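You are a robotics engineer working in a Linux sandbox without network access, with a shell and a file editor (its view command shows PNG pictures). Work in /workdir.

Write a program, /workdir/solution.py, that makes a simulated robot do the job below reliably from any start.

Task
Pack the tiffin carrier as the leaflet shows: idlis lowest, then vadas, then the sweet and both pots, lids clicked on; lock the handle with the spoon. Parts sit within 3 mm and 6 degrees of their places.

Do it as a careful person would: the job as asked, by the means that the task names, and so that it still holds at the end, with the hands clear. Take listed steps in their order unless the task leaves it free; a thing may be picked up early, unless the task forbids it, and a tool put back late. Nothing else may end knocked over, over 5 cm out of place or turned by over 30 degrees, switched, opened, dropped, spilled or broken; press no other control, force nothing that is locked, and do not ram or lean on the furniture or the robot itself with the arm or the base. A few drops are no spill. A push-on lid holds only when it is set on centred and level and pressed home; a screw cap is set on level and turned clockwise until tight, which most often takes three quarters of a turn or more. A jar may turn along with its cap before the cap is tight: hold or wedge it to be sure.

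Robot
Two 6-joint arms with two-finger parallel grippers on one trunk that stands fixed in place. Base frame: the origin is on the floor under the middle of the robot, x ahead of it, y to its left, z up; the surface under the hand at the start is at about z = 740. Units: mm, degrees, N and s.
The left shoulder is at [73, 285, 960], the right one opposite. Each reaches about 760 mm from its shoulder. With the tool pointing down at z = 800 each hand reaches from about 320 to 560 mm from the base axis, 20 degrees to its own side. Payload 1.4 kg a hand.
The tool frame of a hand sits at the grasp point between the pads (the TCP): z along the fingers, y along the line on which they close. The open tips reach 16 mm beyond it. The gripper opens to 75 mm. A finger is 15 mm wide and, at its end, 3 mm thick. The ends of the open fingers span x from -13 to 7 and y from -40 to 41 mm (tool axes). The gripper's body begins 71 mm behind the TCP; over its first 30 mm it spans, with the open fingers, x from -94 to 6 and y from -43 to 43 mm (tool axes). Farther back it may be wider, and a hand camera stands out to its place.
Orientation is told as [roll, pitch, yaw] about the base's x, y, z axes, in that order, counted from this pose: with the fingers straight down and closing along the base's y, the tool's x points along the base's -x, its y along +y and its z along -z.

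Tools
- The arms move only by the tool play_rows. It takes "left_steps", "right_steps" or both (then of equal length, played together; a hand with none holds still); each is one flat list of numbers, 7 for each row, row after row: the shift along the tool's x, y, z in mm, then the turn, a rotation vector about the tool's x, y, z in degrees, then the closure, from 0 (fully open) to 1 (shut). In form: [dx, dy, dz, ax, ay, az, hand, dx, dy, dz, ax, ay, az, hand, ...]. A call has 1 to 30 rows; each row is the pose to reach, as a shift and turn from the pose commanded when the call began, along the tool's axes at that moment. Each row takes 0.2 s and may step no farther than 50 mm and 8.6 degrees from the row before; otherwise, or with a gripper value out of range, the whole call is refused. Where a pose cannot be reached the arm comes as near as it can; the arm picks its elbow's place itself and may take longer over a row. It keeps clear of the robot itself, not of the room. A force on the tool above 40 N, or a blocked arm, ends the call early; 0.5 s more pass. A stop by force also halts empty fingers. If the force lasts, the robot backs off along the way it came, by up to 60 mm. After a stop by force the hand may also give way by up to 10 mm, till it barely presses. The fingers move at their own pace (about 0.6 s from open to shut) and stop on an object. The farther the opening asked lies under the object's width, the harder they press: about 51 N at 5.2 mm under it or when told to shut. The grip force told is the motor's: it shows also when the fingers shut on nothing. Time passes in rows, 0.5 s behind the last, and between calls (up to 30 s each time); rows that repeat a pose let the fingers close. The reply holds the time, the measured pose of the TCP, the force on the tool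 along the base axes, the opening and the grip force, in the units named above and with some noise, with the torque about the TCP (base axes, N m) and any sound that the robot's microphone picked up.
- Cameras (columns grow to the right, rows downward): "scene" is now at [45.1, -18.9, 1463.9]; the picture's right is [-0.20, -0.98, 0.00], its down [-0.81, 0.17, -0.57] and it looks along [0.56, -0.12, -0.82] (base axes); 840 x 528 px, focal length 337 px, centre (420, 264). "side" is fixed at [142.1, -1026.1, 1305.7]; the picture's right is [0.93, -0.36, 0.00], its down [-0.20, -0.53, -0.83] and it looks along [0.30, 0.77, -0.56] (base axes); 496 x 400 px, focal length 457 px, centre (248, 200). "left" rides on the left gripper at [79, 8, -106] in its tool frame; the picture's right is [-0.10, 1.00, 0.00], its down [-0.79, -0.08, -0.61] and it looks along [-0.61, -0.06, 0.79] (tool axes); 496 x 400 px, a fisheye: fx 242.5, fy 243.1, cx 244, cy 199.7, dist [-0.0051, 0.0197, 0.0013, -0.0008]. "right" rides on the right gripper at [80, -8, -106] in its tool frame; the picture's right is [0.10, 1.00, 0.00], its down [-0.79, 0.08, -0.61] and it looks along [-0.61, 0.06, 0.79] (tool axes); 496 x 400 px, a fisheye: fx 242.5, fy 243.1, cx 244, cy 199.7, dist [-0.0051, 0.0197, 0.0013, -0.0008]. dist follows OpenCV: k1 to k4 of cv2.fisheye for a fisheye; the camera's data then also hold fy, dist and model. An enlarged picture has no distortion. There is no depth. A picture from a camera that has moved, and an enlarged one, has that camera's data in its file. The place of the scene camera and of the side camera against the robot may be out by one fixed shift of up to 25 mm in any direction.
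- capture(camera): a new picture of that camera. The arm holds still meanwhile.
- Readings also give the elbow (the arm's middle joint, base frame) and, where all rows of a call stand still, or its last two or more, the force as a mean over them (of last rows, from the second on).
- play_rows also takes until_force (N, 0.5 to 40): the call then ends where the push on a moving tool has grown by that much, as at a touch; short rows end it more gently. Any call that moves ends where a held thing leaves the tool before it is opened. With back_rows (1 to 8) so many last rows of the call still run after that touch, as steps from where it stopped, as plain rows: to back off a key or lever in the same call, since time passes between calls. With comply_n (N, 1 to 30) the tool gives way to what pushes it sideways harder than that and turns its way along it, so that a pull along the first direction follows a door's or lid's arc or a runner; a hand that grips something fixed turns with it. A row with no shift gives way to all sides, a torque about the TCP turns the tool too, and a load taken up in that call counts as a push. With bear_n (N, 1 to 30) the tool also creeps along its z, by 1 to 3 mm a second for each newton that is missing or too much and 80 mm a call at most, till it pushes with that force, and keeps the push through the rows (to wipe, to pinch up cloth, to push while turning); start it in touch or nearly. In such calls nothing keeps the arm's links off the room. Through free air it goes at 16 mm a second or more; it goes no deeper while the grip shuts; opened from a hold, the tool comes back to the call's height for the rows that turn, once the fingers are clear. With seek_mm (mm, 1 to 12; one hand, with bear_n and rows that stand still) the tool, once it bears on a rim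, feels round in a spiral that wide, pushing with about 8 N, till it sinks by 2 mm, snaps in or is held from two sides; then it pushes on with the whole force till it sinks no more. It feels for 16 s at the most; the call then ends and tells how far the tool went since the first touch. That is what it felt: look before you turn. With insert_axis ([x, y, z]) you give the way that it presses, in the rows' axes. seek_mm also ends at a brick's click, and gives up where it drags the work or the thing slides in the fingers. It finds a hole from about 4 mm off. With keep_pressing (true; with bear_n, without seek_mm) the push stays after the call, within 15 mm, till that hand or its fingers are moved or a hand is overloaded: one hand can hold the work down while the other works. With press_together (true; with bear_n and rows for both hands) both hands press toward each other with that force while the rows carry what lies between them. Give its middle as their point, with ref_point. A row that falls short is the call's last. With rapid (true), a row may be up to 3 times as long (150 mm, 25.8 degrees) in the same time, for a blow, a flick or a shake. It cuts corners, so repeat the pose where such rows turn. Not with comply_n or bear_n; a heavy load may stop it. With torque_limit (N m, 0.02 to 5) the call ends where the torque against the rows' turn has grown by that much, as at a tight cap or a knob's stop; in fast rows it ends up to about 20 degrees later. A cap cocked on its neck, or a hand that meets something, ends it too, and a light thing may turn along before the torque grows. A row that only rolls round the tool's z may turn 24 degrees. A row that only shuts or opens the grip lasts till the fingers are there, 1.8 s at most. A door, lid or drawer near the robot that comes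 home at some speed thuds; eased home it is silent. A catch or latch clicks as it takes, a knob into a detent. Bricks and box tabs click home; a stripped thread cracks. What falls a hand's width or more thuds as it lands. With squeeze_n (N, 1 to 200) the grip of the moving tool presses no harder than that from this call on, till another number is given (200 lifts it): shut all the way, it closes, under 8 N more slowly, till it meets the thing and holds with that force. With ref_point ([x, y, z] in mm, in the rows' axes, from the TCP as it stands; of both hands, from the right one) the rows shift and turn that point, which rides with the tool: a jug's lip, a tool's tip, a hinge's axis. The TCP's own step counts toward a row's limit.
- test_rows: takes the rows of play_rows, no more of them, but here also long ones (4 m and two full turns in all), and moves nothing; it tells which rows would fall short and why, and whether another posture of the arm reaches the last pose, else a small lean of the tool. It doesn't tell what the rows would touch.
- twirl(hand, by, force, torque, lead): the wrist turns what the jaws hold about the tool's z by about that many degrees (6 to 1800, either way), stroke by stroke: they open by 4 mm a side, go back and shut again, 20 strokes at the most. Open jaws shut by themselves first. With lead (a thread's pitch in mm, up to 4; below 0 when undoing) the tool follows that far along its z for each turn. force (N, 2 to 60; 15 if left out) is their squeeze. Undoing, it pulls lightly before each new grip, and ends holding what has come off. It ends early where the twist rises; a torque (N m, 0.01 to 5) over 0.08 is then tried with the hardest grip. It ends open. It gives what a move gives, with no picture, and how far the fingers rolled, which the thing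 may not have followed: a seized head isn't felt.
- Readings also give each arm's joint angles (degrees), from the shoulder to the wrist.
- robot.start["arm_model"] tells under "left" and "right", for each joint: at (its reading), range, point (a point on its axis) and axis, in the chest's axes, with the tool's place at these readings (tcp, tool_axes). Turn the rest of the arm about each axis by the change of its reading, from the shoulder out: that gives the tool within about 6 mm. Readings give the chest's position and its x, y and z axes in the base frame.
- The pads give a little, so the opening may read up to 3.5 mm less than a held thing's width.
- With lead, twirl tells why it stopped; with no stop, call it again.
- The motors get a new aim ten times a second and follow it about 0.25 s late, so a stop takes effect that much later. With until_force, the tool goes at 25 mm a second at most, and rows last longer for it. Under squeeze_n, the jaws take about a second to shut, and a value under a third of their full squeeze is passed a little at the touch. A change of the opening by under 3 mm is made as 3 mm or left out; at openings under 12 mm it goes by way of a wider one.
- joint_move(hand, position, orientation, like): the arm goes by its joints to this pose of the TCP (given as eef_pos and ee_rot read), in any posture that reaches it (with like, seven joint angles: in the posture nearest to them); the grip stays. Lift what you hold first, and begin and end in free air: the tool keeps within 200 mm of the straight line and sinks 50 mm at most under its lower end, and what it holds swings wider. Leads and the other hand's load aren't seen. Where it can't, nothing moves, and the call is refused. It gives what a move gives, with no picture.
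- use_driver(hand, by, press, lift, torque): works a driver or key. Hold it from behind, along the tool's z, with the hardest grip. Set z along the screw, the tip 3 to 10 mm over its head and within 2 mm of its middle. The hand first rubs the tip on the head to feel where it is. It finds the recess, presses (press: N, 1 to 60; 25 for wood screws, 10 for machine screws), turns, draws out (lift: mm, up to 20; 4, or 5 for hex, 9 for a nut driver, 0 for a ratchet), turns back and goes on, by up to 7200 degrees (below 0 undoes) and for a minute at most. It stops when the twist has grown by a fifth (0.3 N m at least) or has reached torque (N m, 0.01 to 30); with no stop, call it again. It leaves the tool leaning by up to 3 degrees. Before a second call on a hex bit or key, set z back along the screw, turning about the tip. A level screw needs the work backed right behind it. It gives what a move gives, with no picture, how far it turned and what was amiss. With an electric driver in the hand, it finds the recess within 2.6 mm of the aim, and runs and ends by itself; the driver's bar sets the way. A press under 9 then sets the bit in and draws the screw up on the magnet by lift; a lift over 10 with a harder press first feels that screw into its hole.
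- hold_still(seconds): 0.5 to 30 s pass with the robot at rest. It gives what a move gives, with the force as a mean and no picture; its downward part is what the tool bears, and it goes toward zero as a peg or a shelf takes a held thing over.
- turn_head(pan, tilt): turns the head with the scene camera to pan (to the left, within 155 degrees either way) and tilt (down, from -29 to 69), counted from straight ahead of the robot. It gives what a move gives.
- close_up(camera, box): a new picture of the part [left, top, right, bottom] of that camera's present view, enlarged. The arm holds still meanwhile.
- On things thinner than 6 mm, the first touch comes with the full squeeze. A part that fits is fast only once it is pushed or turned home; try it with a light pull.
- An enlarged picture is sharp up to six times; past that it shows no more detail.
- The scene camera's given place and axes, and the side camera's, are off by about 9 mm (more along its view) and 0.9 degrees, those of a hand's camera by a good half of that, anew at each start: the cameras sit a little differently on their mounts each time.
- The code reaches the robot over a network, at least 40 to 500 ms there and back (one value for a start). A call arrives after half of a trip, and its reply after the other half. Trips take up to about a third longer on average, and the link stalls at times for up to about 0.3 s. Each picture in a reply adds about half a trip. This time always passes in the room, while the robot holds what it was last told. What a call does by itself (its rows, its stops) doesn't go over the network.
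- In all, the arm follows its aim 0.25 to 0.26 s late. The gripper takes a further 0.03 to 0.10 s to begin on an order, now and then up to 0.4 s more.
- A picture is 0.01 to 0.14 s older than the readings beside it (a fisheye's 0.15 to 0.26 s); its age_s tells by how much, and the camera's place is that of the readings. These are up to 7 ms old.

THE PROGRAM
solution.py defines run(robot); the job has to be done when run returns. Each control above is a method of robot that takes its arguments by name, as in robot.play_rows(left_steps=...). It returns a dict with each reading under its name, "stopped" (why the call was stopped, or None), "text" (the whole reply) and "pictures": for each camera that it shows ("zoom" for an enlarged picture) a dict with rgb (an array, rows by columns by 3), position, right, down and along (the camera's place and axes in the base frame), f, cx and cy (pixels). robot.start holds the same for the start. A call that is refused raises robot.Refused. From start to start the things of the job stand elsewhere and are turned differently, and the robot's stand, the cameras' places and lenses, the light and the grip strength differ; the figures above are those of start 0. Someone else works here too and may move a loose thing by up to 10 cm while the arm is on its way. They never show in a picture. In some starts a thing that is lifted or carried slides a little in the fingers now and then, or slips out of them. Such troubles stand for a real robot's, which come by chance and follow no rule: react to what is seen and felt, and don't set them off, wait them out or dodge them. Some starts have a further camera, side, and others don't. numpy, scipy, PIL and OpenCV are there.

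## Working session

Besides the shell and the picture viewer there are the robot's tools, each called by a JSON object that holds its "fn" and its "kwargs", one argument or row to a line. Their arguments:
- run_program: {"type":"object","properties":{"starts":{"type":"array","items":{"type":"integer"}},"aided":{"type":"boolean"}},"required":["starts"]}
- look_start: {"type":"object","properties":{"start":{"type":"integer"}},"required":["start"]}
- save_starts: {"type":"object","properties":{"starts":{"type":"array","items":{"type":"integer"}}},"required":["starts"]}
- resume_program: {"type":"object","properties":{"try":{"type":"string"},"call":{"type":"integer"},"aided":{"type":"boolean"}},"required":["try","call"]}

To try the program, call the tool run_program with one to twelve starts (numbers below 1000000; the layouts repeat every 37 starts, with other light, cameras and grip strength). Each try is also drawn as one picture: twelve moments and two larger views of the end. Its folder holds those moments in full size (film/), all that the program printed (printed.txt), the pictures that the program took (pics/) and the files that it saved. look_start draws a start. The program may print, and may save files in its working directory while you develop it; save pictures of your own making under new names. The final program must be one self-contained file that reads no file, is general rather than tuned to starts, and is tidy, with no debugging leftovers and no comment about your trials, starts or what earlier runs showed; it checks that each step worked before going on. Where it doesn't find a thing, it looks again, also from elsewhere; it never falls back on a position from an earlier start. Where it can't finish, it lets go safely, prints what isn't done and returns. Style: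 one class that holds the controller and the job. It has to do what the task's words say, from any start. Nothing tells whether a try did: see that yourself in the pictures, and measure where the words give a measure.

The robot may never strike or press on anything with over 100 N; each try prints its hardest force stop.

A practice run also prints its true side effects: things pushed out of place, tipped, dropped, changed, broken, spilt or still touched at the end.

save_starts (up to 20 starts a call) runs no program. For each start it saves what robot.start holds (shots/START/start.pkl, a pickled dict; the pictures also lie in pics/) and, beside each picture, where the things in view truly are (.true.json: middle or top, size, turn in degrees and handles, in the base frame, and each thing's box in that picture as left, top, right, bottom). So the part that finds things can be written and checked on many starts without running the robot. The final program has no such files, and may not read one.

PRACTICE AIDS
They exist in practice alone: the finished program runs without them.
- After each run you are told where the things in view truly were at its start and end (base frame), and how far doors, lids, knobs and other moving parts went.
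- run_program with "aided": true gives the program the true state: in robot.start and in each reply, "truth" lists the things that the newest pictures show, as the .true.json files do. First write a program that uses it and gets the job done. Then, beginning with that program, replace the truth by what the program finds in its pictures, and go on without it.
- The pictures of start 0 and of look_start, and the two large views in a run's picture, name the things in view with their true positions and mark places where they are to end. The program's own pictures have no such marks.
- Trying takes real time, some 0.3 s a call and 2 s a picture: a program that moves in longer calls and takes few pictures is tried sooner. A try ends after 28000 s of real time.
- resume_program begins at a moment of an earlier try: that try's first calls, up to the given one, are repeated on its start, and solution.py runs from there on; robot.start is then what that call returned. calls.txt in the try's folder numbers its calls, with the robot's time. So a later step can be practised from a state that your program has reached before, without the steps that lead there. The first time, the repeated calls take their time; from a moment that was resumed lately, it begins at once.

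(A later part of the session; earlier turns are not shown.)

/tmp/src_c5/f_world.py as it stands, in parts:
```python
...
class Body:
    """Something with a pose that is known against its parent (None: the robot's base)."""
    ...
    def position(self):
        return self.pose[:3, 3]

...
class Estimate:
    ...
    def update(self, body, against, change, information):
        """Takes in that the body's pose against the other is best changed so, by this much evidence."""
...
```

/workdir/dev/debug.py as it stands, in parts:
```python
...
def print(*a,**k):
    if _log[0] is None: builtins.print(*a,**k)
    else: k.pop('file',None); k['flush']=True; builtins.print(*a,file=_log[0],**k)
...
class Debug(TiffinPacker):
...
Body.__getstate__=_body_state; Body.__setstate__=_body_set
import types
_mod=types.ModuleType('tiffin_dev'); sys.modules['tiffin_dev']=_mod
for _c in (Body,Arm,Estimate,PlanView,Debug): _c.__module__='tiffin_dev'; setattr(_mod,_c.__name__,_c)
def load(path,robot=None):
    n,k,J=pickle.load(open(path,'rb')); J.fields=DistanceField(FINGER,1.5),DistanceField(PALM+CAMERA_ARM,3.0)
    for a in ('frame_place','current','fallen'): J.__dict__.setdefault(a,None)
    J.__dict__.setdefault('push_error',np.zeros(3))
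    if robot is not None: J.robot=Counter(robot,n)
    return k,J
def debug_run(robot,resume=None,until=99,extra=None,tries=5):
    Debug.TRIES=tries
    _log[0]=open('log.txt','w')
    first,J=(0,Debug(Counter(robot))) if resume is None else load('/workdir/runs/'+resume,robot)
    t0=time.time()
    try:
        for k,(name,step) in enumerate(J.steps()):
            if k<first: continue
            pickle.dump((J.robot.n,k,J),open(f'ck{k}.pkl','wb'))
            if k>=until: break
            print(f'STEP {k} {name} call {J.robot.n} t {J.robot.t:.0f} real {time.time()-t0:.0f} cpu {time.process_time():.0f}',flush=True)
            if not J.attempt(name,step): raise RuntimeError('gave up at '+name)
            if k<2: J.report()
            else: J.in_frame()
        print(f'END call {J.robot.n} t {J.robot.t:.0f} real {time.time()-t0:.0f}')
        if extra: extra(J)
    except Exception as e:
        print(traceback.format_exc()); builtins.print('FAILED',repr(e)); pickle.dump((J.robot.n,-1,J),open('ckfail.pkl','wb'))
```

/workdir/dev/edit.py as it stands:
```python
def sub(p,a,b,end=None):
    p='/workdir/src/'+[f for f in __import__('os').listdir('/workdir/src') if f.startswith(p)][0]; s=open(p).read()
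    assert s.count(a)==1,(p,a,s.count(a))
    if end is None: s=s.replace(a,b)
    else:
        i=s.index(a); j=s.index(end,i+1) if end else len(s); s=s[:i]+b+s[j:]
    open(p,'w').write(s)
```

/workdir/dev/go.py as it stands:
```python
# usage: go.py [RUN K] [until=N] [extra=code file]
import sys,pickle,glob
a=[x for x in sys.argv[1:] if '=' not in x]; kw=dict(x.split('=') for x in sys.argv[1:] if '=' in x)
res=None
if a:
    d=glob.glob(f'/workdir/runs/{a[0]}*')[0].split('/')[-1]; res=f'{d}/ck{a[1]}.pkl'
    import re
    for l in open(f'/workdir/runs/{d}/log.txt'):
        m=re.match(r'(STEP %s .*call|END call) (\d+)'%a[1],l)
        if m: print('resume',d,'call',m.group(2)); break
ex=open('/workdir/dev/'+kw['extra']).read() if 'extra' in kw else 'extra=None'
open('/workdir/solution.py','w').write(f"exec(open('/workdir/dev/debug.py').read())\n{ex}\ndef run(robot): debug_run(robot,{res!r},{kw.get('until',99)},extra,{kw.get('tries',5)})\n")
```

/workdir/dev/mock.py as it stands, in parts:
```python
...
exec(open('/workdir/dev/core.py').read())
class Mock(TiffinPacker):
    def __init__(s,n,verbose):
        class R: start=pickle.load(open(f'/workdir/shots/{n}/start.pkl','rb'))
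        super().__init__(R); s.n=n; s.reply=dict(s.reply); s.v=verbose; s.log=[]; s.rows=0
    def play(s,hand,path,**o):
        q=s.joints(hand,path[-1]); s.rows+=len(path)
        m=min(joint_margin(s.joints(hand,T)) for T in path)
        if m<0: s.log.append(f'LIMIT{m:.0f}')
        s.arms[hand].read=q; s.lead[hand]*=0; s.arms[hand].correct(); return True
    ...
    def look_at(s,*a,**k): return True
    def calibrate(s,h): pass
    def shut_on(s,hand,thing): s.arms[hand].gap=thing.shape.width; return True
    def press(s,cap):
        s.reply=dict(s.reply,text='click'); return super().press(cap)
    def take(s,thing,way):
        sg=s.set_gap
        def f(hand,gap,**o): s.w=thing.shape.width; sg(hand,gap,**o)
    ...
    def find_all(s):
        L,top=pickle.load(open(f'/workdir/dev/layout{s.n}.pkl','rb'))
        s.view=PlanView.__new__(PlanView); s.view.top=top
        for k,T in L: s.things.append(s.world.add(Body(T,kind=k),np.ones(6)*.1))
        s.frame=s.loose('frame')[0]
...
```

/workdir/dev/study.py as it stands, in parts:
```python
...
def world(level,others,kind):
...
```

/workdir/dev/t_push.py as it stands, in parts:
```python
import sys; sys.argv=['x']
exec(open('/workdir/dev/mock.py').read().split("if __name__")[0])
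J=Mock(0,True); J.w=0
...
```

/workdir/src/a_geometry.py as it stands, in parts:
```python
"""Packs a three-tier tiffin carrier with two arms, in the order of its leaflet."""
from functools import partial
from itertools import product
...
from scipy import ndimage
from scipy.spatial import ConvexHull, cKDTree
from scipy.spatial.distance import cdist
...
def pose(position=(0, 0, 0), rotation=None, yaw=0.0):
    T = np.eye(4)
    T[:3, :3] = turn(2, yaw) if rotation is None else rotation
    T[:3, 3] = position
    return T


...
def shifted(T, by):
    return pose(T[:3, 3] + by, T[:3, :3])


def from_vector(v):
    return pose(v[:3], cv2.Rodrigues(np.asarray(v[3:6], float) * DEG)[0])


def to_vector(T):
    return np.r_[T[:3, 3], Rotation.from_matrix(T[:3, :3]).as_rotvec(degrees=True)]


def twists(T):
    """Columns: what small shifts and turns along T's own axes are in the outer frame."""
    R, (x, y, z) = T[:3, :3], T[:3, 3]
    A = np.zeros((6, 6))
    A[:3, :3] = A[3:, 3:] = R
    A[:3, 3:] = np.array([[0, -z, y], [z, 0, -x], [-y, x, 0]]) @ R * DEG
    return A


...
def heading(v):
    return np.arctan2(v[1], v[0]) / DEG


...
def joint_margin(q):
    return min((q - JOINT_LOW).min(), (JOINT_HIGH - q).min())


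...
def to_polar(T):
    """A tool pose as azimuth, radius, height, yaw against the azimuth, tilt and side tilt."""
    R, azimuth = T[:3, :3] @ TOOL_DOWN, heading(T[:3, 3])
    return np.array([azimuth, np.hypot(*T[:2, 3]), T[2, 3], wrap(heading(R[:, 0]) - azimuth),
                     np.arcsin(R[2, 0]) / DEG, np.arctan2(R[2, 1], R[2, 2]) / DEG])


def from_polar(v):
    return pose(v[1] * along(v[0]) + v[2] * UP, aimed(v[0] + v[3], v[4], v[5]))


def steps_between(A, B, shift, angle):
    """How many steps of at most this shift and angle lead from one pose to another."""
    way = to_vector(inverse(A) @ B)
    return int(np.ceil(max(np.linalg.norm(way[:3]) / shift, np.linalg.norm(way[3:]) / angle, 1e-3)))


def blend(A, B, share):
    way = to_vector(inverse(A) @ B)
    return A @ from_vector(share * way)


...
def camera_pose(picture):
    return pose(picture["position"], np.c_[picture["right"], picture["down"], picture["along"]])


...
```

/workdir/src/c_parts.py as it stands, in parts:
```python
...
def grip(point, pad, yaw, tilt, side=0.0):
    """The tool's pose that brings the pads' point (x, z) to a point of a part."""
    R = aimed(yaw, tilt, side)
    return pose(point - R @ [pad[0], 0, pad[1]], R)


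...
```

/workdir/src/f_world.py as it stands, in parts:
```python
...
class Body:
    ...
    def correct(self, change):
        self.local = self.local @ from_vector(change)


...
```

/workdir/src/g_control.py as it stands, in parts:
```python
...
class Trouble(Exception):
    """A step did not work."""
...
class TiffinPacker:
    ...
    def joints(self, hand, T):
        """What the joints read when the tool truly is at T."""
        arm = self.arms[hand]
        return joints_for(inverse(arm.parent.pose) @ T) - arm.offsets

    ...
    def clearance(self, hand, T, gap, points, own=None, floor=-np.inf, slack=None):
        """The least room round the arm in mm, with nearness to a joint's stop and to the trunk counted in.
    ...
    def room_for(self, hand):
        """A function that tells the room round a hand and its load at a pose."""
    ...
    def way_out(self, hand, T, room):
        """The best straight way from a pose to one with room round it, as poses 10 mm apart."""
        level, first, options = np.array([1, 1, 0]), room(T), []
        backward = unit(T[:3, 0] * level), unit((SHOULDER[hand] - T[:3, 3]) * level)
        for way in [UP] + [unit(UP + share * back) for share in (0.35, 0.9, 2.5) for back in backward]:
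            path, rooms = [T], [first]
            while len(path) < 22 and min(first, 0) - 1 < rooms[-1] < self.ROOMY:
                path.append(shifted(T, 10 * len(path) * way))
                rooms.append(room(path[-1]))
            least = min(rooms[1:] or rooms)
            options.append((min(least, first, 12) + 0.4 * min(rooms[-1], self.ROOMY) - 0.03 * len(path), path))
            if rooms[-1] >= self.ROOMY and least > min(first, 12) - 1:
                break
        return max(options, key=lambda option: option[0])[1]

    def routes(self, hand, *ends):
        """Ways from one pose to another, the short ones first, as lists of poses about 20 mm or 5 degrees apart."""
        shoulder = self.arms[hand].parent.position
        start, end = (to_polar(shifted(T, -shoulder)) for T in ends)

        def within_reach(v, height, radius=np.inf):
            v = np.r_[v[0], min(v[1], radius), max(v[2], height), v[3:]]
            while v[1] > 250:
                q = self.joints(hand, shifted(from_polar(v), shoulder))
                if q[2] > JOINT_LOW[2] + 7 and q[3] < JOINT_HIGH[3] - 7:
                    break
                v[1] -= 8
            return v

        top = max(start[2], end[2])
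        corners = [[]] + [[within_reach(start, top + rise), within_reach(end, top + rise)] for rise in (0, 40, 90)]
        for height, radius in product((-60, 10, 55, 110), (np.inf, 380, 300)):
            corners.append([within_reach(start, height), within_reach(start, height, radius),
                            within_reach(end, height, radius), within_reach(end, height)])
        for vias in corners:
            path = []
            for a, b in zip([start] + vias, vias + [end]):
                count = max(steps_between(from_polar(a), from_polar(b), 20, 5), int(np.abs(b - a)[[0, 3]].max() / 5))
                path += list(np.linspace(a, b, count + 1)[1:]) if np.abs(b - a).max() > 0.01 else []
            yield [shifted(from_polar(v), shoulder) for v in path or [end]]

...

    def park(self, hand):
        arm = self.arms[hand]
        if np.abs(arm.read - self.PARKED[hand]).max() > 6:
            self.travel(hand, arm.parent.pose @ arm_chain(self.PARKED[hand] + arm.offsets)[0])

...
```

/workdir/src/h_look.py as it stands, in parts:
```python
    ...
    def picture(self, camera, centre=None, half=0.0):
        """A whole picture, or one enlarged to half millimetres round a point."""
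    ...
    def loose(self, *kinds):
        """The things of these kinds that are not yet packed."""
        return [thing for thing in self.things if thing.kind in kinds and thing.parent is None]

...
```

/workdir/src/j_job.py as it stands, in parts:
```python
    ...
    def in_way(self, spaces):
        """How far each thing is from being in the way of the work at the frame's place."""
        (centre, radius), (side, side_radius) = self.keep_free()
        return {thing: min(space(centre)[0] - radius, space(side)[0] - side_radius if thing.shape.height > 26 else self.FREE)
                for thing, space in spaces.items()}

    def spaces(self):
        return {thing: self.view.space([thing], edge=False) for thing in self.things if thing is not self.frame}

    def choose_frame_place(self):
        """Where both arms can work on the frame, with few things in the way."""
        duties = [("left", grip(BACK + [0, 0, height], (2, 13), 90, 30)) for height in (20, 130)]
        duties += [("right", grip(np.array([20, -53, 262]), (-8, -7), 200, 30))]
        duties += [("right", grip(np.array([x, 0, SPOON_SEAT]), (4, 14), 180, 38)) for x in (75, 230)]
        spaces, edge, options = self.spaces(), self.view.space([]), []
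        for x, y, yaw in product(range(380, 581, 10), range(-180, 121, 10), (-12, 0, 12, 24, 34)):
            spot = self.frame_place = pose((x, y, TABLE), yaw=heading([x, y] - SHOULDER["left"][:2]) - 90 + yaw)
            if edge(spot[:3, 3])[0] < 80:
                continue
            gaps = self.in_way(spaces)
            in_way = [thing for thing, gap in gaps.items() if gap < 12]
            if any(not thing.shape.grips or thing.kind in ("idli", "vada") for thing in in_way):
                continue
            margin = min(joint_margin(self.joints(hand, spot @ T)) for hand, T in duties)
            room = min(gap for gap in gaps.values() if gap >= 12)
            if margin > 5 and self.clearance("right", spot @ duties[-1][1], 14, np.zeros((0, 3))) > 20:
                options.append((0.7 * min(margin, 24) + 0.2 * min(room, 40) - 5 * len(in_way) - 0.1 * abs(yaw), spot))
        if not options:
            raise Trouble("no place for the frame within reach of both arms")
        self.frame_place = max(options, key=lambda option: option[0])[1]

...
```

```bash
cd /workdir; cat > /tmp/e4.py <<'EOF'
exec(open('/workdir/dev/edit.py').read())
sub('a', '''    return pose(picture["position"], np.c_[picture["right"], picture["down"], picture["along"]])''', '''    return trued(pose(picture["position"], np.c_[picture["right"], picture["down"], picture["along"]]))''')
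sub('a', '''def twists(T):''', '''def trued(T):
    """The pose without the rounding errors in its axes."""
    return from_vector(to_vector(T))


def twists(T):''')
sub('f', '        self.local = self.local @ from_vector(change)', '        self.local = trued(self.local @ from_vector(change))')
EOF
python /tmp/e4.py; python - <<'EOF'
import pickle,numpy as np
s=pickle.load(open('/workdir/shots/0/start.pkl','rb'))
print(s['pictures']['left']['right'],s['pictures']['scene']['right'])
EOF
(timeout 570 python dev/mock.py 0 3 > /tmp/m0.txt 2>&1 & timeout 570 python dev/mock.py 9 5 > /tmp/m9.txt 2>&1; wait); cat /tmp/m0.txt /tmp/m9.txt
```

```text
[ 0.1023  0.9947 -0.0052] [-0.2036 -0.9791  0.    ]
0 170s rows 3853 LIMIT-1 laddoo:r26/0(34,36) >[380,-260,10] frame:r15/0(36,39) >[400,-130,-130] tin:r32/0(29,13) idli:l28/8(15,6) p5.3<0,42,12,8> p7.0<0,30,12,8> idli:l32/-8(18,5) p4.2<0,47,-12,0> p7.8<0,36,-17,-8> idli:l42/0(17,6) tin:r12/0(25,19) vada:l26/8(15,6) p5.0<12,47,12,0> p3.2<0,47,12,8> vada:l32/-8(16,5) p5.1<0,42,-12,0> p7.6<0,42,-17,-8> vada:l42/0(16,6) tin:l32/0(39,19) laddoo:r44/0(17,7) pot:r40/0(22,9) pot:r10/0(23,5) cap:r38/0(24,5) pressr0 cap:r10/0(39,5) pressr0 lid:r38/0(36,17) handle:r20/0(39,28) spoon:r0/0(7,15) >[380,-500,-90] spoon:r34/0(19,31) TROUBLE no clear way for the right arm @travel
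3 114s rows 2829 LIMIT-4 cap:r18/0(26,27) >[280,-200,-10] laddoo:r26/0(39,32) >[500,-40,30] frame:r15/0(36,39) >[400,-130,-130] tin:r22/0(39,14) idli:l28/8(16,6) p5.3<0,42,12,8> p8.0<0,42,17,0> idli:l32/-8(16,5) p4.2<0,47,-12,0> p7.8<0,42,-17,-8> idli:l42/-0(16,6) tin:r42/0(10,33) >[600,-120,60] tin:r12/0(23,18) vada:l26/8(13,6) p5.0<12,47,12,0> p3.2<0,47,12,8> vada:l32/-8(16,5) p5.1<0,42,-12,0> p7.6<0,42,-17,-8> vada:l42/0(14,6) tin:l52/0(16,13) >[580,-140,90] tin:r22/0(21,19) TROUBLE no clear way for the right arm @travel
9 157s rows 2659 frame:r54/0(39,39) >[400,20,-117] tin:l52/0(9,16) >[620,-40,60] tin:r32/0(36,13) idli:l28/8(14,6) p5.3<0,42,12,8> p8.0<0,42,17,0> idli:l32/-8(15,5) p4.2<0,47,-12,0> p7.8<0,42,-17,-8> idli:l42/0(21,6) tin:r22/0(39,14) vada:l32/8(6,6) p5.0<12,47,12,0> p3.2<0,47,12,8> vada:l32/-8(15,5) p5.1<0,42,-12,0> p7.6<0,42,-17,-8> vada:l42/-0(19,6) PULL tin:l32/0(39,19) laddoo:l44/0(19,7) pot:r40/0(13,9) pot:l10/0(6,5) TROUBLE no clear way for the left arm @set_in/fetch/take/take/grasp/travel
5 70s rows 1424 tin:r12/0(39,39) >[480,-260,0] frame:r30/0(39,39) >[410,-80,-125] tin:r22/0(39,14) idli:l28/8(15,6) p5.3<0,42,12,8> p8.0<0,42,17,0> idli:l32/-8(16,5) p4.2<0,47,-12,0> p7.8<0,42,-17,-8> idli:l42/0(14,6) tin:l42/0(29,17) >[560,20,60] tin:r22/0(12,14) TROUBLE no clear way for the right arm @travel
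```

```bash
cd /workdir; python - <<'EOF'
s=open('/workdir/dev/mock.py').read()
s=s.replace("    def calibrate(s,h): pass\n","""    def calibrate(s,h): pass
    def travel(s,hand,goal,**k):
        try: super().travel(hand,goal,**k)
        except Trouble:
            pickle.dump((hand,goal,{k:v for k,v in s.__dict__.items() if k not in('robot','fields')}),open(f'/tmp/trav{s.n}.pkl','wb')); raise
""")
s=s.replace("class Mock(","""import types
_mod=types.ModuleType('tiffin_dev'); sys.modules['tiffin_dev']=_mod
for _c in (Body,Arm,Estimate,PlanView): _c.__module__='tiffin_dev'; setattr(_mod,_c.__name__,_c)
Body.__getstate__=lambda s:{k:v for k,v in s.__dict__.items() if k!='shape'}
def _bs(s,d): s.__dict__.update(d); s.shape=SHAPES.get(s.kind)
Body.__setstate__=_bs
class Mock(""")
s=s.replace("s.world.add(Body(T,kind=k)","s.world.add(Body(trued(T),kind=k)")
open('/workdir/dev/mock.py','w').write(s)
EOF
cat > dev/t_trav.py <<'EOF'
import sys; A=sys.argv[1:]; sys.argv=['x']
exec(open('/workdir/dev/mock.py').read().split("if __name__")[0])
J=Mock(0,True)
for n in A:
    hand,goal,d=pickle.load(open(f'/tmp/trav{n}.pkl','rb')); J.__dict__.update(d); arm=J.arms[hand]
    room=J.room_for(hand); P=lambda T: to_polar(shifted(T,-SHOULDER[hand])).round(0)
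    out,into=J.way_out(hand,arm.pose,room),J.way_out(hand,goal,room)
    print(n,hand,J.held[hand] and J.held[hand].kind,'from',P(arm.pose),arm.read.round(0),[round(room(T)) for T in out],P(out[-1]))
    print('  to',P(goal),J.joints(hand,goal).round(0),[round(room(T)) for T in into],P(into[-1]),J.joints(hand,into[-1]).round(0))
    for p in list(J.routes(hand,out[-1],into[-1]))[::2]: print('   ',' '.join('%d'%room(T) for T in p))
    try: J.travel(hand,goal); print('OK')
    except Trouble as e: print(e)
EOF
(timeout 570 python dev/mock.py 0 3 > /tmp/m0.txt 2>&1 & timeout 570 python dev/mock.py 9 5 > /tmp/m9.txt 2>&1; wait); python dev/t_trav.py 0 3 9 5
```

```text
0 right spoon from [ -25.  354. -173.  -65.   34.   -0.] [-16.  26. 121.  22. -32.  70.] [32] [ -25.  354. -173.  -65.   34.   -0.]
  to [ -1. 195. -27.  51.  34.  -0.] [-17. -29. 138.  56.  31. -63.] [16, 20] [ -1. 195. -17.  51.  34.  -0.] [-17. -29. 135.  58.  31. -63.]
    37 39 39 39 39 39 39 39 39 39 39 39 39 39 39 39 5 -61 -106 -125 -120 -92 -45 15 39 39 24 18 19
    39 39 39 39 39 39 39 39 39 39 39 39 39 39 39 39 39 39 39 39 39 39 39 39 39 39 5 -61 -106 -125 -120 -92 -45 15 39 39 39 39 38 30 19
    39 39 39 39 39 39 39 39 39 39 39 39 39 39 39 39 39 39 39 39 39 39 5 -61 -106 -125 -120 -92 -45 15 39 39 28 20 19
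    39 39 39 39 39 39 39 39 39 39 39 39 39 39 39 39 39 39 39 39 4 -69 -122 -152 -157 -216 -267 -291 -286 -254 -201 -131 -50 37 39 27 21 19
    39 39 39 39 39 39 39 39 39 39 39 39 39 39 39 39 39 39 39 39 39 39 39 39 39 39 5 -61 -106 -125 -120 -92 -45 15 39 39 39 36 35 25 19
    39 39 39 39 39 39 39 39 39 39 39 39 39 39 39 39 39 39 39 39 39 39 39 39 39 39 39 39 -27 -92 -133 -149 -140 -108 -58 5 39 39 39 39 39 39 37 28 19
    39 39 39 39 39 39 39 39 39 39 39 39 39 39 39 39 39 39 39 39 39 39 39 39 39 39 -10 -119 -219 -305 -372 -412 -420 -396 -443 -479 -480 -446 -385 -305 -212 -113 -9 39 39 39 39 39 37 28 19
    39 39 39 39 39 39 39 39 39 39 39 39 39 21 -112 -248 -176 -106 -38 24 39 39 39 39 -20 -129 -229 -315 -381 -421 -429 -404 -451 -486 -486 -451 -389 -308 -215 -115 -11 39 -20 -88 -160 -47 39 39 39 37 28 19
no clear way for the right arm
3 right tin from [  16.  487. -147.   94.   22.    0.] [ 14.  57.  56.  69.  22. -97.] [38] [  16.  487. -147.   94.   22.    0.]
  to [ 34. 342.  29.  37.  22.   0.] [ 31.   6.  96.  61.  14. -37.] [27] [ 34. 342.  29.  37.  22.   0.] [ 31.   6.  96.  61.  14. -37.]
    25 14 8 11 2 8 0 1 3 6 8 14 27
    34 30 27 14 3 11 24 23 22 19 7 3 15 -62 -146 -234 -327 -263 -198 -132 -67 -2 39 39 39 39 39 39 39 27
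    35 31 32 22 14 22 30 23 14 5 0 1 4 3 12 18 27
    35 31 32 22 14 22 22 22 17 9 0 3 6 9 13 14 17 22 25 30 34 36 39 32 27 27
    33 30 22 8 2 0 8 17 11 3 5 6 15 19 18 17 24 31 35 37 36 33 29 27 25 25 27
    34 30 24 11 0 11 23 21 23 12 0 6 20 -54 -142 -235 -170 -105 -39 26 39 39 39 39 39 39 39 39 27
    34 30 24 11 0 11 23 21 23 12 0 6 20 -54 -142 -235 -237 -175 -111 -46 19 39 39 39 39 39 39 39 39 39 39 39 27
    34 31 29 17 9 20 33 25 25 26 19 -56 -137 -224 -316 -413 -514 -620 -621 -561 -499 -438 -376 -315 -256 -199 -145 -95 -48 -6 39 39 39 39 39 39 27
no clear way for the right armTraceback (most recent call last):
  File "/workdir/dev/t_trav.py", line 5, in <module>
    hand,goal,d=pickle.load(open(f'/tmp/trav{n}.pkl','rb')); J.__dict__.update(d); arm=J.arms[hand]
                ~~~~~~~~~~~^^^^^^^^^^^^^^^^^^^^^^^^^^^^^^^^
EOFError: Ran out of input
```

```bash
cd /workdir; cat /tmp/m9.txt | cut -c1-300 | tail -20; cat > /tmp/e5.py <<'EOF'
exec(open('/workdir/dev/edit.py').read())
sub('g', '    def routes(self, hand, *ends):', '''    def route(self, hand, ends, is_clear):
        """A short clear way between two poses, as poses about 20 mm or 5 degrees apart; None if there is none.

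        It leads over poses above the ends, and over more and more that are drawn round the straight way.
        """
        shoulder, random = self.arms[hand].parent.position, np.random.default_rng(0)
        nodes = start, end = [to_polar(shifted(T, -shoulder)) for T in ends]
        place = lambda v: shifted(from_polar(v), shoulder)

        def leg(i, j):
            a, b = nodes[i], nodes[j]
            count = max(steps_between(from_polar(a), from_polar(b), 20, 5), int(np.abs(b - a)[[0, 3]].max() / 5))
            return [place(v) for v in np.linspace(a, b, count + 1)[1:]]

        @cache
        def is_open(i, j):
            poses = leg(i, j)
            return all(is_clear(T) for T in poses[1::3] + poses[::3] + poses[2::3])

        blocked = []
        for spread in (0, 0.5, 1, 1.5):
            trials = np.array([np.r_[v[:2], v[2] + rise, v[3:]] for v in (start, end) for rise in (40, 80, 130, 190)])
            if spread:
                trials = start + np.outer(random.uniform(-0.4, 1.4, 90).clip(0, 1), end - start)
                trials += spread * random.normal(size=trials.shape) * [12, 70, 40, 15, 10, 8]
                trials[:, 2] += random.uniform(0, 1, len(trials)) * np.maximum(70 - trials[:, 2], 0)
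            nodes = nodes + [v for v in trials if is_clear(place(v))]
            lengths = cdist(*[np.array(nodes) * [6, 1, 1, 3, 3, 3]] * 2) ** (1 + spread / 3) + 30
            for _ in range(120):
                lengths[tuple(np.array(blocked, int).reshape(-1, 2).T)] = np.inf
                total, onward = dijkstra(np.maximum(lengths, lengths.T), indices=1, return_predecessors=True)
                if np.isinf(total[0]):
                    break
                legs = [(0, onward[0])]
                while legs[-1][1] != 1:
                    legs.append((legs[-1][1], onward[legs[-1][1]]))
                shut = next((pair for pair in legs if not is_open(*pair)), None)
                if shut is None:
                    return [T for pair in legs for T in leg(*pair)]
                blocked.append(shut)
        return None

    def travel(self, hand, goal, enter=True):
        """Goes to a pose by a way that keeps the hand and its load clear of everything.

        Tight places are left and entered slowly and in a straight line; without enter it stops before that.
        """
        arm, load, room = self.arms[hand], self.held[hand], self.room_for(hand)
        out, into = self.way_out(hand, arm.pose, room), self.way_out(hand, goal, room)[::-1]

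        def lowest(T):
            return min(T[2, 3] - 15, np.inf if load is None else (T @ load.local)[2, 3]) - TABLE

        def is_clear(share, T):
            away = np.linalg.norm(ends[:, :3] - T[:3, 3], axis=1)
            return (lowest(T) > share * min(62, (ends[:, 4] - 3 + 0.4 * away).min())
                    and room(T) > share * min(22, (0.7 * ends[:, 3] + 0.1 * away).min()))

        ends = np.array([np.r_[T[:3, 3], room(T), lowest(T)] for T in (out[-1], into[0])])
        for share in (1, 0.6, 0.3):
            middle = self.route(hand, (out[-1], into[0]), partial(is_clear, share))
            if middle is not None:
                break
        else:
            raise Trouble(f"no clear way for the {hand} arm")
        path = out[1:] + [blend(out[-1], middle[0], 0.4)] + middle[:-1] + [blend(([out[-1]] + middle)[-2], into[0], 0.6)]
        if not self.play(hand, path + into[:1] + (into if enter else into[:1])):
            raise Trouble(f"the {hand} arm was stopped on its way: {self.reply['stopped']}")

''', end='    def park(self, hand):')
sub('a', 'from functools import partial', 'from functools import cache, partial')
sub('a', 'from scipy.spatial import ConvexHull, cKDTree', 'from scipy.sparse.csgraph import dijkstra\nfrom scipy.spatial import ConvexHull, cKDTree')
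EOF
python /tmp/e5.py
cat > dev/t_trav.py <<'EOF'
import sys; A=sys.argv[1:]; sys.argv=['x']
exec(open('/workdir/dev/mock.py').read().split("if __name__")[0])
J=Mock(0,True)
for n in A:
    hand,goal,d=pickle.load(open(f'/tmp/trav{n}.pkl','rb')); J.__dict__.update(d); arm=J.arms[hand]
    room=J.room_for(hand); P=lambda T: to_polar(shifted(T,-SHOULDER[hand])).round(0)
    out,into=J.way_out(hand,arm.pose,room),J.way_out(hand,goal,room)
    print(n,hand,J.held[hand] and J.held[hand].kind,'from',P(arm.pose),arm.read.round(0),[round(room(T)) for T in out],P(out[-1]))
    print('  to',P(goal),J.joints(hand,goal).round(0),[round(room(T)) for T in into],P(into[-1]),J.joints(hand,into[-1]).round(0))
    J.play=lambda h,path,**k: print(len(path),' '.join('%d'%room(T) for T in path)) or True
    t=time.time()
    try: TiffinPacker.travel(J,hand,goal); print('OK',time.time()-t)
    except Trouble as e: print(e,time.time()-t)
EOF
python dev/t_trav.py 0 3 5
```

```text
    self.check_tin(self.set_in(piece, tin, spot - allowance, hands) if placed else hands[0], piece)
                   ~~~~~~~~~~~^^^^^^^^^^^^^^^^^^^^^^^^^^^^^^^^^^^^^
  File "/tmp/all_0.py", line 1806, in set_in
    hand, turned = self.fetch(thing, lambda: support.pose @ pose(spot), over + 15, hands)
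                   ~~~~~~~~~~^^^^^^^^^^^^^^^^^^^^^^^^^^^^^^^^^^^^^^^^^^^^^^^^^^^^^^^^^^^^
  File "/tmp/all_0.py", line 1508, in fetch
    elif self.take(thing, way):
         ~~~~~~~~~^^^^^^^^^^^^
  File "/workdir/dev/mock.py", line 34, in take
    r=super().take(thing,way); del s.set_gap; return r
  File "/tmp/all_0.py", line 1559, in take
    if not self.grasp(thing, way):
           ~~~~~~~~~~^^^^^^^^^^^^
  File "/tmp/all_0.py", line 1536, in grasp
    self.travel(hand, goal(rise))
    ~~~~~~~~~~~^^^^^^^^^^^^^^^^^^
  File "/workdir/dev/mock.py", line 25, in travel
    pickle.dump((hand,goal,{k:v for k,v in s.__dict__.items() if k not in('robot','fields')}),open(f'/tmp/trav{s.n}.pkl','wb')); raise
    ~~~~~~~~~~~^^^^^^^^^^^^^^^^^^^^^^^^^^^^^^^^^^^^^^^^^^^^^^^^^^^^^^^^^^^^^^^^^^^^^^^^^^^^^^^^^^^^^^^^^^^^^^^^^^^^^^^^^^^^^^^^
AttributeError: Can't get local object 'Mock.take.<locals>.f'
0 right spoon from [ -25.  354. -173.  -65.   34.   -0.] [-16.  26. 121.  22. -32.  70.] [32] [ -25.  354. -173.  -65.   34.   -0.]
  to [ -1. 195. -27.  51.  34.  -0.] [-17. -29. 138.  56.  31. -63.] [16, 20] [ -1. 195. -17.  51.  34.  -0.] [-17. -29. 135.  58.  31. -63.]
33 34 39 39 39 39 39 39 39 39 39 39 39 39 39 39 39 39 39 39 39 39 39 39 39 39 39 39 29 20 18 19 19 16
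OK 1.282458782196045
3 right tin from [  16.  487. -147.   94.   22.    0.] [ 14.  57.  56.  69.  22. -97.] [38] [  16.  487. -147.   94.   22.    0.]
  to [ 34. 342.  29.  37.  22.   0.] [ 31.   6.  96.  61.  14. -37.] [27] [ 34. 342.  29.  37.  22.   0.] [ 31.   6.  96.  61.  14. -37.]
21 37 35 36 38 39 39 39 39 39 39 31 22 22 31 39 39 37 31 28 27 27
OK 0.984006404876709Traceback (most recent call last):
  File "/workdir/dev/t_trav.py", line 5, in <module>
    hand,goal,d=pickle.load(open(f'/tmp/trav{n}.pkl','rb')); J.__dict__.update(d); arm=J.arms[hand]
                            ~~~~^^^^^^^^^^^^^^^^^^^^^^^^^^
FileNotFoundError: [Errno 2] No such file or directory: '/tmp/trav5.pkl'
```

```bash
cd /workdir; sed -i "s/if k not in('robot','fields')/if k not in('robot','fields','set_gap')/" dev/mock.py; (timeout 575 python dev/mock.py 0 3 7 > /tmp/m0.txt 2>&1 & timeout 575 python dev/mock.py 9 5 8 > /tmp/m9.txt 2>&1; wait); cat /tmp/m0.txt /tmp/m9.txt | sed 's/p[0-9.]*<[-0-9,]*> //g'
```

```text
0 166s rows 3629 LIMIT-1 laddoo:r26/0(34,36) >[380,-260,10] frame:r15/0(36,39) >[400,-130,-130] tin:r32/0(29,13) idli:l28/8(15,6) idli:l32/-8(18,5) idli:l42/0(17,6) tin:r12/0(25,19) vada:l26/8(15,6) vada:l32/-8(16,5) vada:l42/-0(16,6) tin:l32/0(39,19) laddoo:r44/0(17,7) pot:r40/0(22,9) pot:r10/0(23,5) cap:r38/0(24,5) pressr0 cap:r10/0(39,5) pressr0 lid:r38/0(36,17) handle:r20/0(39,28) spoon:r0/0(7,15) >[380,-500,-90] spoon:r34/0(19,31)
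3 193s rows 4030 LIMIT-4 cap:r18/0(26,27) >[280,-200,-10] laddoo:r26/0(39,32) >[500,-40,30] frame:r15/0(36,39) >[400,-130,-130] tin:r22/0(39,14) idli:l28/8(15,6) idli:l32/-8(16,5) idli:l42/0(16,6) tin:r42/0(10,33) >[600,-120,60] tin:r12/0(23,18) vada:l26/8(13,6) vada:l32/-8(16,5) vada:l42/0(14,6) tin:l52/0(16,13) >[580,-140,90] tin:r22/0(21,19) laddoo:l44/0(19,7) pot:r40/0(15,9) pot:r10/0(36,5) cap:r38/0(19,5) pressr0 cap:r10/0(20,5) pressr0 lid:r26/0(38,18) handle:r20/0(39,28) spoon:r0/0(8,21) >[420,-500,-90] spoon:r34/0(19,29)
7 171s rows 3615 LIMIT-2 frame:r15/0(39,39) >[410,-120,-128] tin:r32/0(39,13) idli:l28/8(16,6) idli:l32/-8(17,5) idli:l42/0(14,6) tin:r12/0(24,18) vada:l26/8(15,6) vada:l32/-8(17,5) vada:l42/0(15,6) tin:l32/0(39,19) laddoo:l44/0(19,7) pot:r40/0(9,9) pot:r26/0(33,33) >[560,-160,30] pot:r10/0(23,5) cap:r38/0(25,5) pressr0 cap:r10/0(39,5) pressr0 lid:r26/0(39,18) handle:r20/0(37,28) spoon:r0/0(8,10) >[400,-520,-90] spoon:r34/0(19,39)
9 187s rows 2619 frame:r54/0(39,39) >[400,20,-117] tin:l52/0(9,16) >[620,-40,60] tin:r32/0(36,13) idli:l28/8(14,6) idli:l32/-8(15,5) idli:l42/0(21,6) tin:r22/0(39,14) vada:l28/8(6,6) vada:l32/-8(15,5) vada:l42/-0(19,6) PULL tin:l32/0(39,19) laddoo:l44/0(19,7) pot:r40/0(13,9) pot:l10/0(6,5) TROUBLE no clear way for the left arm @set_in/fetch/take/take/grasp/travel/travel
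5 184s rows 3729 tin:r12/0(39,39) >[480,-260,0] frame:r30/0(39,39) >[410,-80,-125] tin:r22/0(39,14) idli:l28/8(14,6) idli:l32/-8(16,5) idli:l42/0(14,6) tin:l42/0(29,17) >[560,20,60] tin:r22/0(12,14) vada:l28/8(15,6) vada:l32/-8(16,5) vada:l42/0(16,6) tin:r22/0(33,19) laddoo:l44/0(8,7) pot:r40/0(19,9) pot:r10/0(15,5) cap:r38/0(26,5) pressr0 cap:r10/0(39,5) pressr0 lid:r32/0(33,18) handle:r20/0(39,28) spoon:r0/0(7,11) >[360,-500,-90] spoon:r34/0(19,37)
8 162s rows 2885 tin:r22/0(39,39) >[440,-180,180] frame:r30/0(39,39) >[510,-20,-137] tin:r32/0(11,13) idli:l28/8(18,6) idli:l30/-8(17,5) idli:l42/0(15,6) tin:l52/0(16,16) >[540,-200,0] tin:r32/0(35,13) vada:l26/8(17,6) vada:l32/-8(19,5) vada:l42/0(14,6) tin:r32/0(35,19) laddoo:r18/0(39,39) >[440,-260,10] laddoo:l46/0(15,7) pot:r40/0(32,9) TROUBLE no grip suits the pot's place @set_in/fetch
```

```bash
cd /workdir; python dev/t_trav.py 9
```

```text
9 left None from [ 70. 242.  52.   0.  14.  -0.] [ 70. -10. 105.  70.  -0.   0.] [39] [ 70. 242.  52.   0.  14.  -0.]
  to [ -30.  522. -153.   90.   10.   -0.] [-29.  70.  32.  77.  10. -89.] [7, 4, 1, -3] [ -30.  495. -142.   90.   10.   -0.] [-29.  58.  54.  67.  10. -88.]
no clear way for the left arm 27.487696886062622
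```

```bash
cd /workdir; cat > /tmp/e5.py <<'EOF'
exec(open('/workdir/dev/edit.py').read())
sub('g', '''            least = min(rooms[1:] or rooms)
''', '''            count = np.argmax(rooms) + 1
            least = min(rooms[1:count] or [first])
            options.append((min(least, first, 12) + 0.4 * min(max(rooms), self.ROOMY) - 0.03 * count, path[:count]))
''', end='            if rooms[-1] >= self.ROOMY and least')
sub('j', '''        duties += [("right", grip(np.array([20, -53, 262]), (-8, -7), 200, 30))]
''', '''        duties += [("right", grip(np.array([20, -53, 262]), (-8, -7), 200, 30))]
        duties += [("right", grip(FRONT_RIGHT + [0, 0, 150], (0, 10), 150, 16))]
''')
EOF
python /tmp/e5.py; python dev/t_trav.py 9
cat > /tmp/t.py <<'EOF'
import sys; sys.argv=['x']
exec(open('/workdir/dev/mock.py').read().split("if __name__")[0])
J=Mock(0,True)
duties = [("left", grip(BACK + [0, 0, height], (2, 13), 90, 30)) for height in (20, 130)]
duties += [("right", grip(np.array([20, -53, 262]), (-8, -7), 200, 30))]
duties += [("right", grip(FRONT_RIGHT + [0, 0, 165], (0, 10), 150, 10))]
duties += [("right", grip(np.array([x, 0, SPOON_SEAT]), (4, 14), 180, 38)) for x in (75, 230)]
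for x in range(560,359,-20):
    row=''
    for y in range(120,-201,-20):
        b=max((min((joint_margin(J.joints(h,spot@T)),i) for i,(h,T) in enumerate(duties)) if J.clearance("right", spot @ duties[-1][1], 14, np.zeros((0, 3))) > 20 else (-9,9)) for spot in [pose((x, y, TABLE), yaw=heading([x, y] - SHOULDER["left"][:2]) - 90 + yaw) for yaw in (-12,0,12,24,34)])
        row+=' %3d:%d'%b
    print(x,row)
print('   ',''.join('%6d'%y for y in range(120,-201,-20)))
EOF
python /tmp/t.py
```

```text
9 left None from [ 70. 242.  52.   0.  14.  -0.] [ 70. -10. 105.  70.  -0.   0.] [39] [ 70. 242.  52.   0.  14.  -0.]
  to [ -30.  522. -153.   90.   10.   -0.] [-29.  70.  32.  77.  10. -89.] [7] [ -30.  522. -153.   90.   10.   -0.] [-29.  70.  32.  77.  10. -89.]
48 39 39 39 39 39 39 39 39 39 39 39 39 39 39 39 39 39 39 39 39 39 39 39 39 39 39 39 39 39 39 39 39 39 39 39 39 39 39 39 38 31 23 17 12 8 8 6 6
OK 3.820906400680542
560   -6:2  -6:2  -6:2  -6:2  -6:2  -6:1  -6:1  -7:3  -7:3  -8:3  -8:3  -8:3  -8:3  -7:3  -6:0  -6:0  -6:0
540   -6:2  -6:2  -6:2  -6:2  -6:2  -7:3  -7:3  -8:3  -8:3  -8:3  -9:9  -6:0  -6:0  -6:0  -6:0  -6:0  -6:0
520   -6:2  -6:2  -6:2  -6:2  -7:3  -7:3  -8:3  -8:3  -9:9  -6:1  -6:0  -6:0  -6:0  -6:0  -6:0  -6:0  -6:0
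500   -6:2  -6:2  -7:3  -7:3  -7:3  -8:3  -8:3  -2:3   3:3   0:1  -6:1  -6:0  -6:0  -6:0  -6:0  -6:0  -6:0
480   -6:2  -7:3  -7:3  -8:3  -8:3  -9:3   1:3   5:3   9:3  11:3   4:1  -6:1  -6:0  -6:0  -6:0  -6:0  -6:0
460   -7:3  -7:3  -8:3  -8:3  -7:3   2:3   7:3  10:3  12:3  14:3  16:3   6:1  -6:1  -6:0  -6:0  -6:0  -6:0
440   -7:3  -8:3  -8:3  -4:3   3:3   8:3  11:3  13:3  15:3  17:3  19:3  20:3   2:1  -6:1  -6:0  -6:0  -6:0
420   -8:3  -8:3  -4:3   4:3   8:3  11:3  14:3  16:3  18:3  19:3  21:3  22:3  19:1  -6:1  -6:1  -6:0  -6:0
400   -8:3  -7:3   3:3   8:3  12:3  14:3  17:3  18:3  20:3  21:3  22:3  23:3  24:3  17:1  -6:1  -6:1  -6:0
380   -9:3   2:3   8:3  11:3  14:3  17:3  19:3  20:3  22:3  23:3  23:2  22:5  19:5  16:5   6:1  -6:1  -6:0
360    1:3   7:3  11:3  14:3  17:3  19:3  20:3  22:3  23:3  24:3  22:5  19:5  16:5  13:5  11:5  -6:1  -9:9
       120   100    80    60    40    20     0   -20   -40   -60   -80  -100  -120  -140  -160  -180  -200
```

```bash
cd /workdir; sed -i 's/grip(FRONT_RIGHT + \[0, 0, 150\], (0, 10), 150, 16)/grip(FRONT_RIGHT + [0, 0, 160], (0, 10), 150, 12)/; s/product(range(380, 581, 10), range(-180, 121, 10), (-12, 0, 12, 24, 34))/product(range(350, 511, 10), range(-160, 101, 10), (-12, 0, 12, 24, 34))/' src/j_job.py; ls dev/layout*; cat > /tmp/t.py <<'EOF'
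import sys; sys.argv=['x']
exec(open('/workdir/dev/mock.py').read().split("if __name__")[0])
for f in sorted(glob.glob('/workdir/dev/layout*.pkl')):
    n=int(f.split('layout')[1][:-4]); J=Mock(n,True); J.find_all()
    try:
        J.choose_frame_place(); g=J.in_way(J.spaces()); tray=J.loose('tray')[0]
        print(n,J.frame_place[:2,3],round(heading(J.frame_place[:,0])),[t.kind for t in g if g[t]<9],'tray',tray.position[:2].round(0),round(heading(tray.pose[:,0])),round(g[tray]),'frame',J.frame.position[:2].round(0))
    except Trouble as e: print(n,e)
EOF
python /tmp/t.py
```

```text
dev/layout0.pkl
dev/layout10.pkl
dev/layout11.pkl
dev/layout13.pkl
dev/layout16.pkl
dev/layout17.pkl
dev/layout18.pkl
dev/layout3.pkl
dev/layout5.pkl
dev/layout7.pkl
dev/layout8.pkl
dev/layout9.pkl
0 [ 400. -130.] -130 ['laddoo'] tray [331.  80.] 5 19 frame [ 494. -194.]
10 [460. -60.] -132 [] tray [349. 148.] 0 16 frame [ 578. -135.]
11 [ 430. -100.] -125 [] tray [397. 126.] 0 31 frame [ 473. -119.]
13 [450. -90.] -123 [] tray [353. 246.] 5 149 frame [ 522. -122.]
16 [ 400. -130.] -130 ['cap'] tray [435. 212.] 5 142 frame [ 638. -129.]
17 [ 400. -110.] -128 ['cap'] tray [435. 100.] 0 14 frame [ 639. -169.]
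18 [400. -40.] -123 ['cap'] tray [470. 177.] 170 29 frame [ 687. -145.]
3 [ 400. -130.] -130 ['laddoo', 'cap'] tray [386. 126.] 165 47 frame [ 496. -198.]
5 [410. -80.] -125 ['tin'] tray [387. 169.] 170 47 frame [ 622. -215.]
7 [ 410. -120.] -128 [] tray [353.  85.] 5 14 frame [ 458. -181.]
8 [ 380. -150.] -121 ['cap'] tray [340.  68.] 0 21 frame [ 600. -248.]
9 [ 400. -130.] -130 ['pot'] tray [484. 246.] 0 181 frame [691. -64.]
```

```bash
cd /workdir; python - <<'EOF'
s=open('/workdir/dev/debug.py').read()
s=s.replace("def debug_run(robot,resume=None,until=99,extra=None,tries=5):\n    Debug.TRIES=tries\n","def debug_run(robot,resume=None,until=99,extra=None,tries=5,nofood=(),foodonly=()):\n    Debug.TRIES=tries; me=int(os.getcwd().split('start')[-1].split('_')[0])\n    if me in foodonly: until=11\n")
s=s.replace("            if k<first: continue\n","            if k<first or (me in nofood and k in (4,5,6,8,9,10)): continue\n")
open('/workdir/dev/debug.py','w').write(s)
s=open('/workdir/dev/go.py').read()
s=s.replace("{kw.get('tries',5)})","{kw.get('tries',5)},[{kw.get('nofood','')}],[{kw.get('foodonly','')}])")
open('/workdir/dev/go.py','w').write(s)
EOF
python dev/go.py tries=3 nofood=10,11,13 foodonly=0,7,16; cat solution.py; (nohup sh -c 'for i in $(seq 1 200); do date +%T; top -b -n1 | head -20 | tail -16; sleep 60; done' > /tmp/top.txt 2>&1 &)
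```

```text
exec(open('/workdir/dev/debug.py').read())
extra=None
def run(robot): debug_run(robot,None,99,extra,3,[10,11,13],[0,7,16])
```

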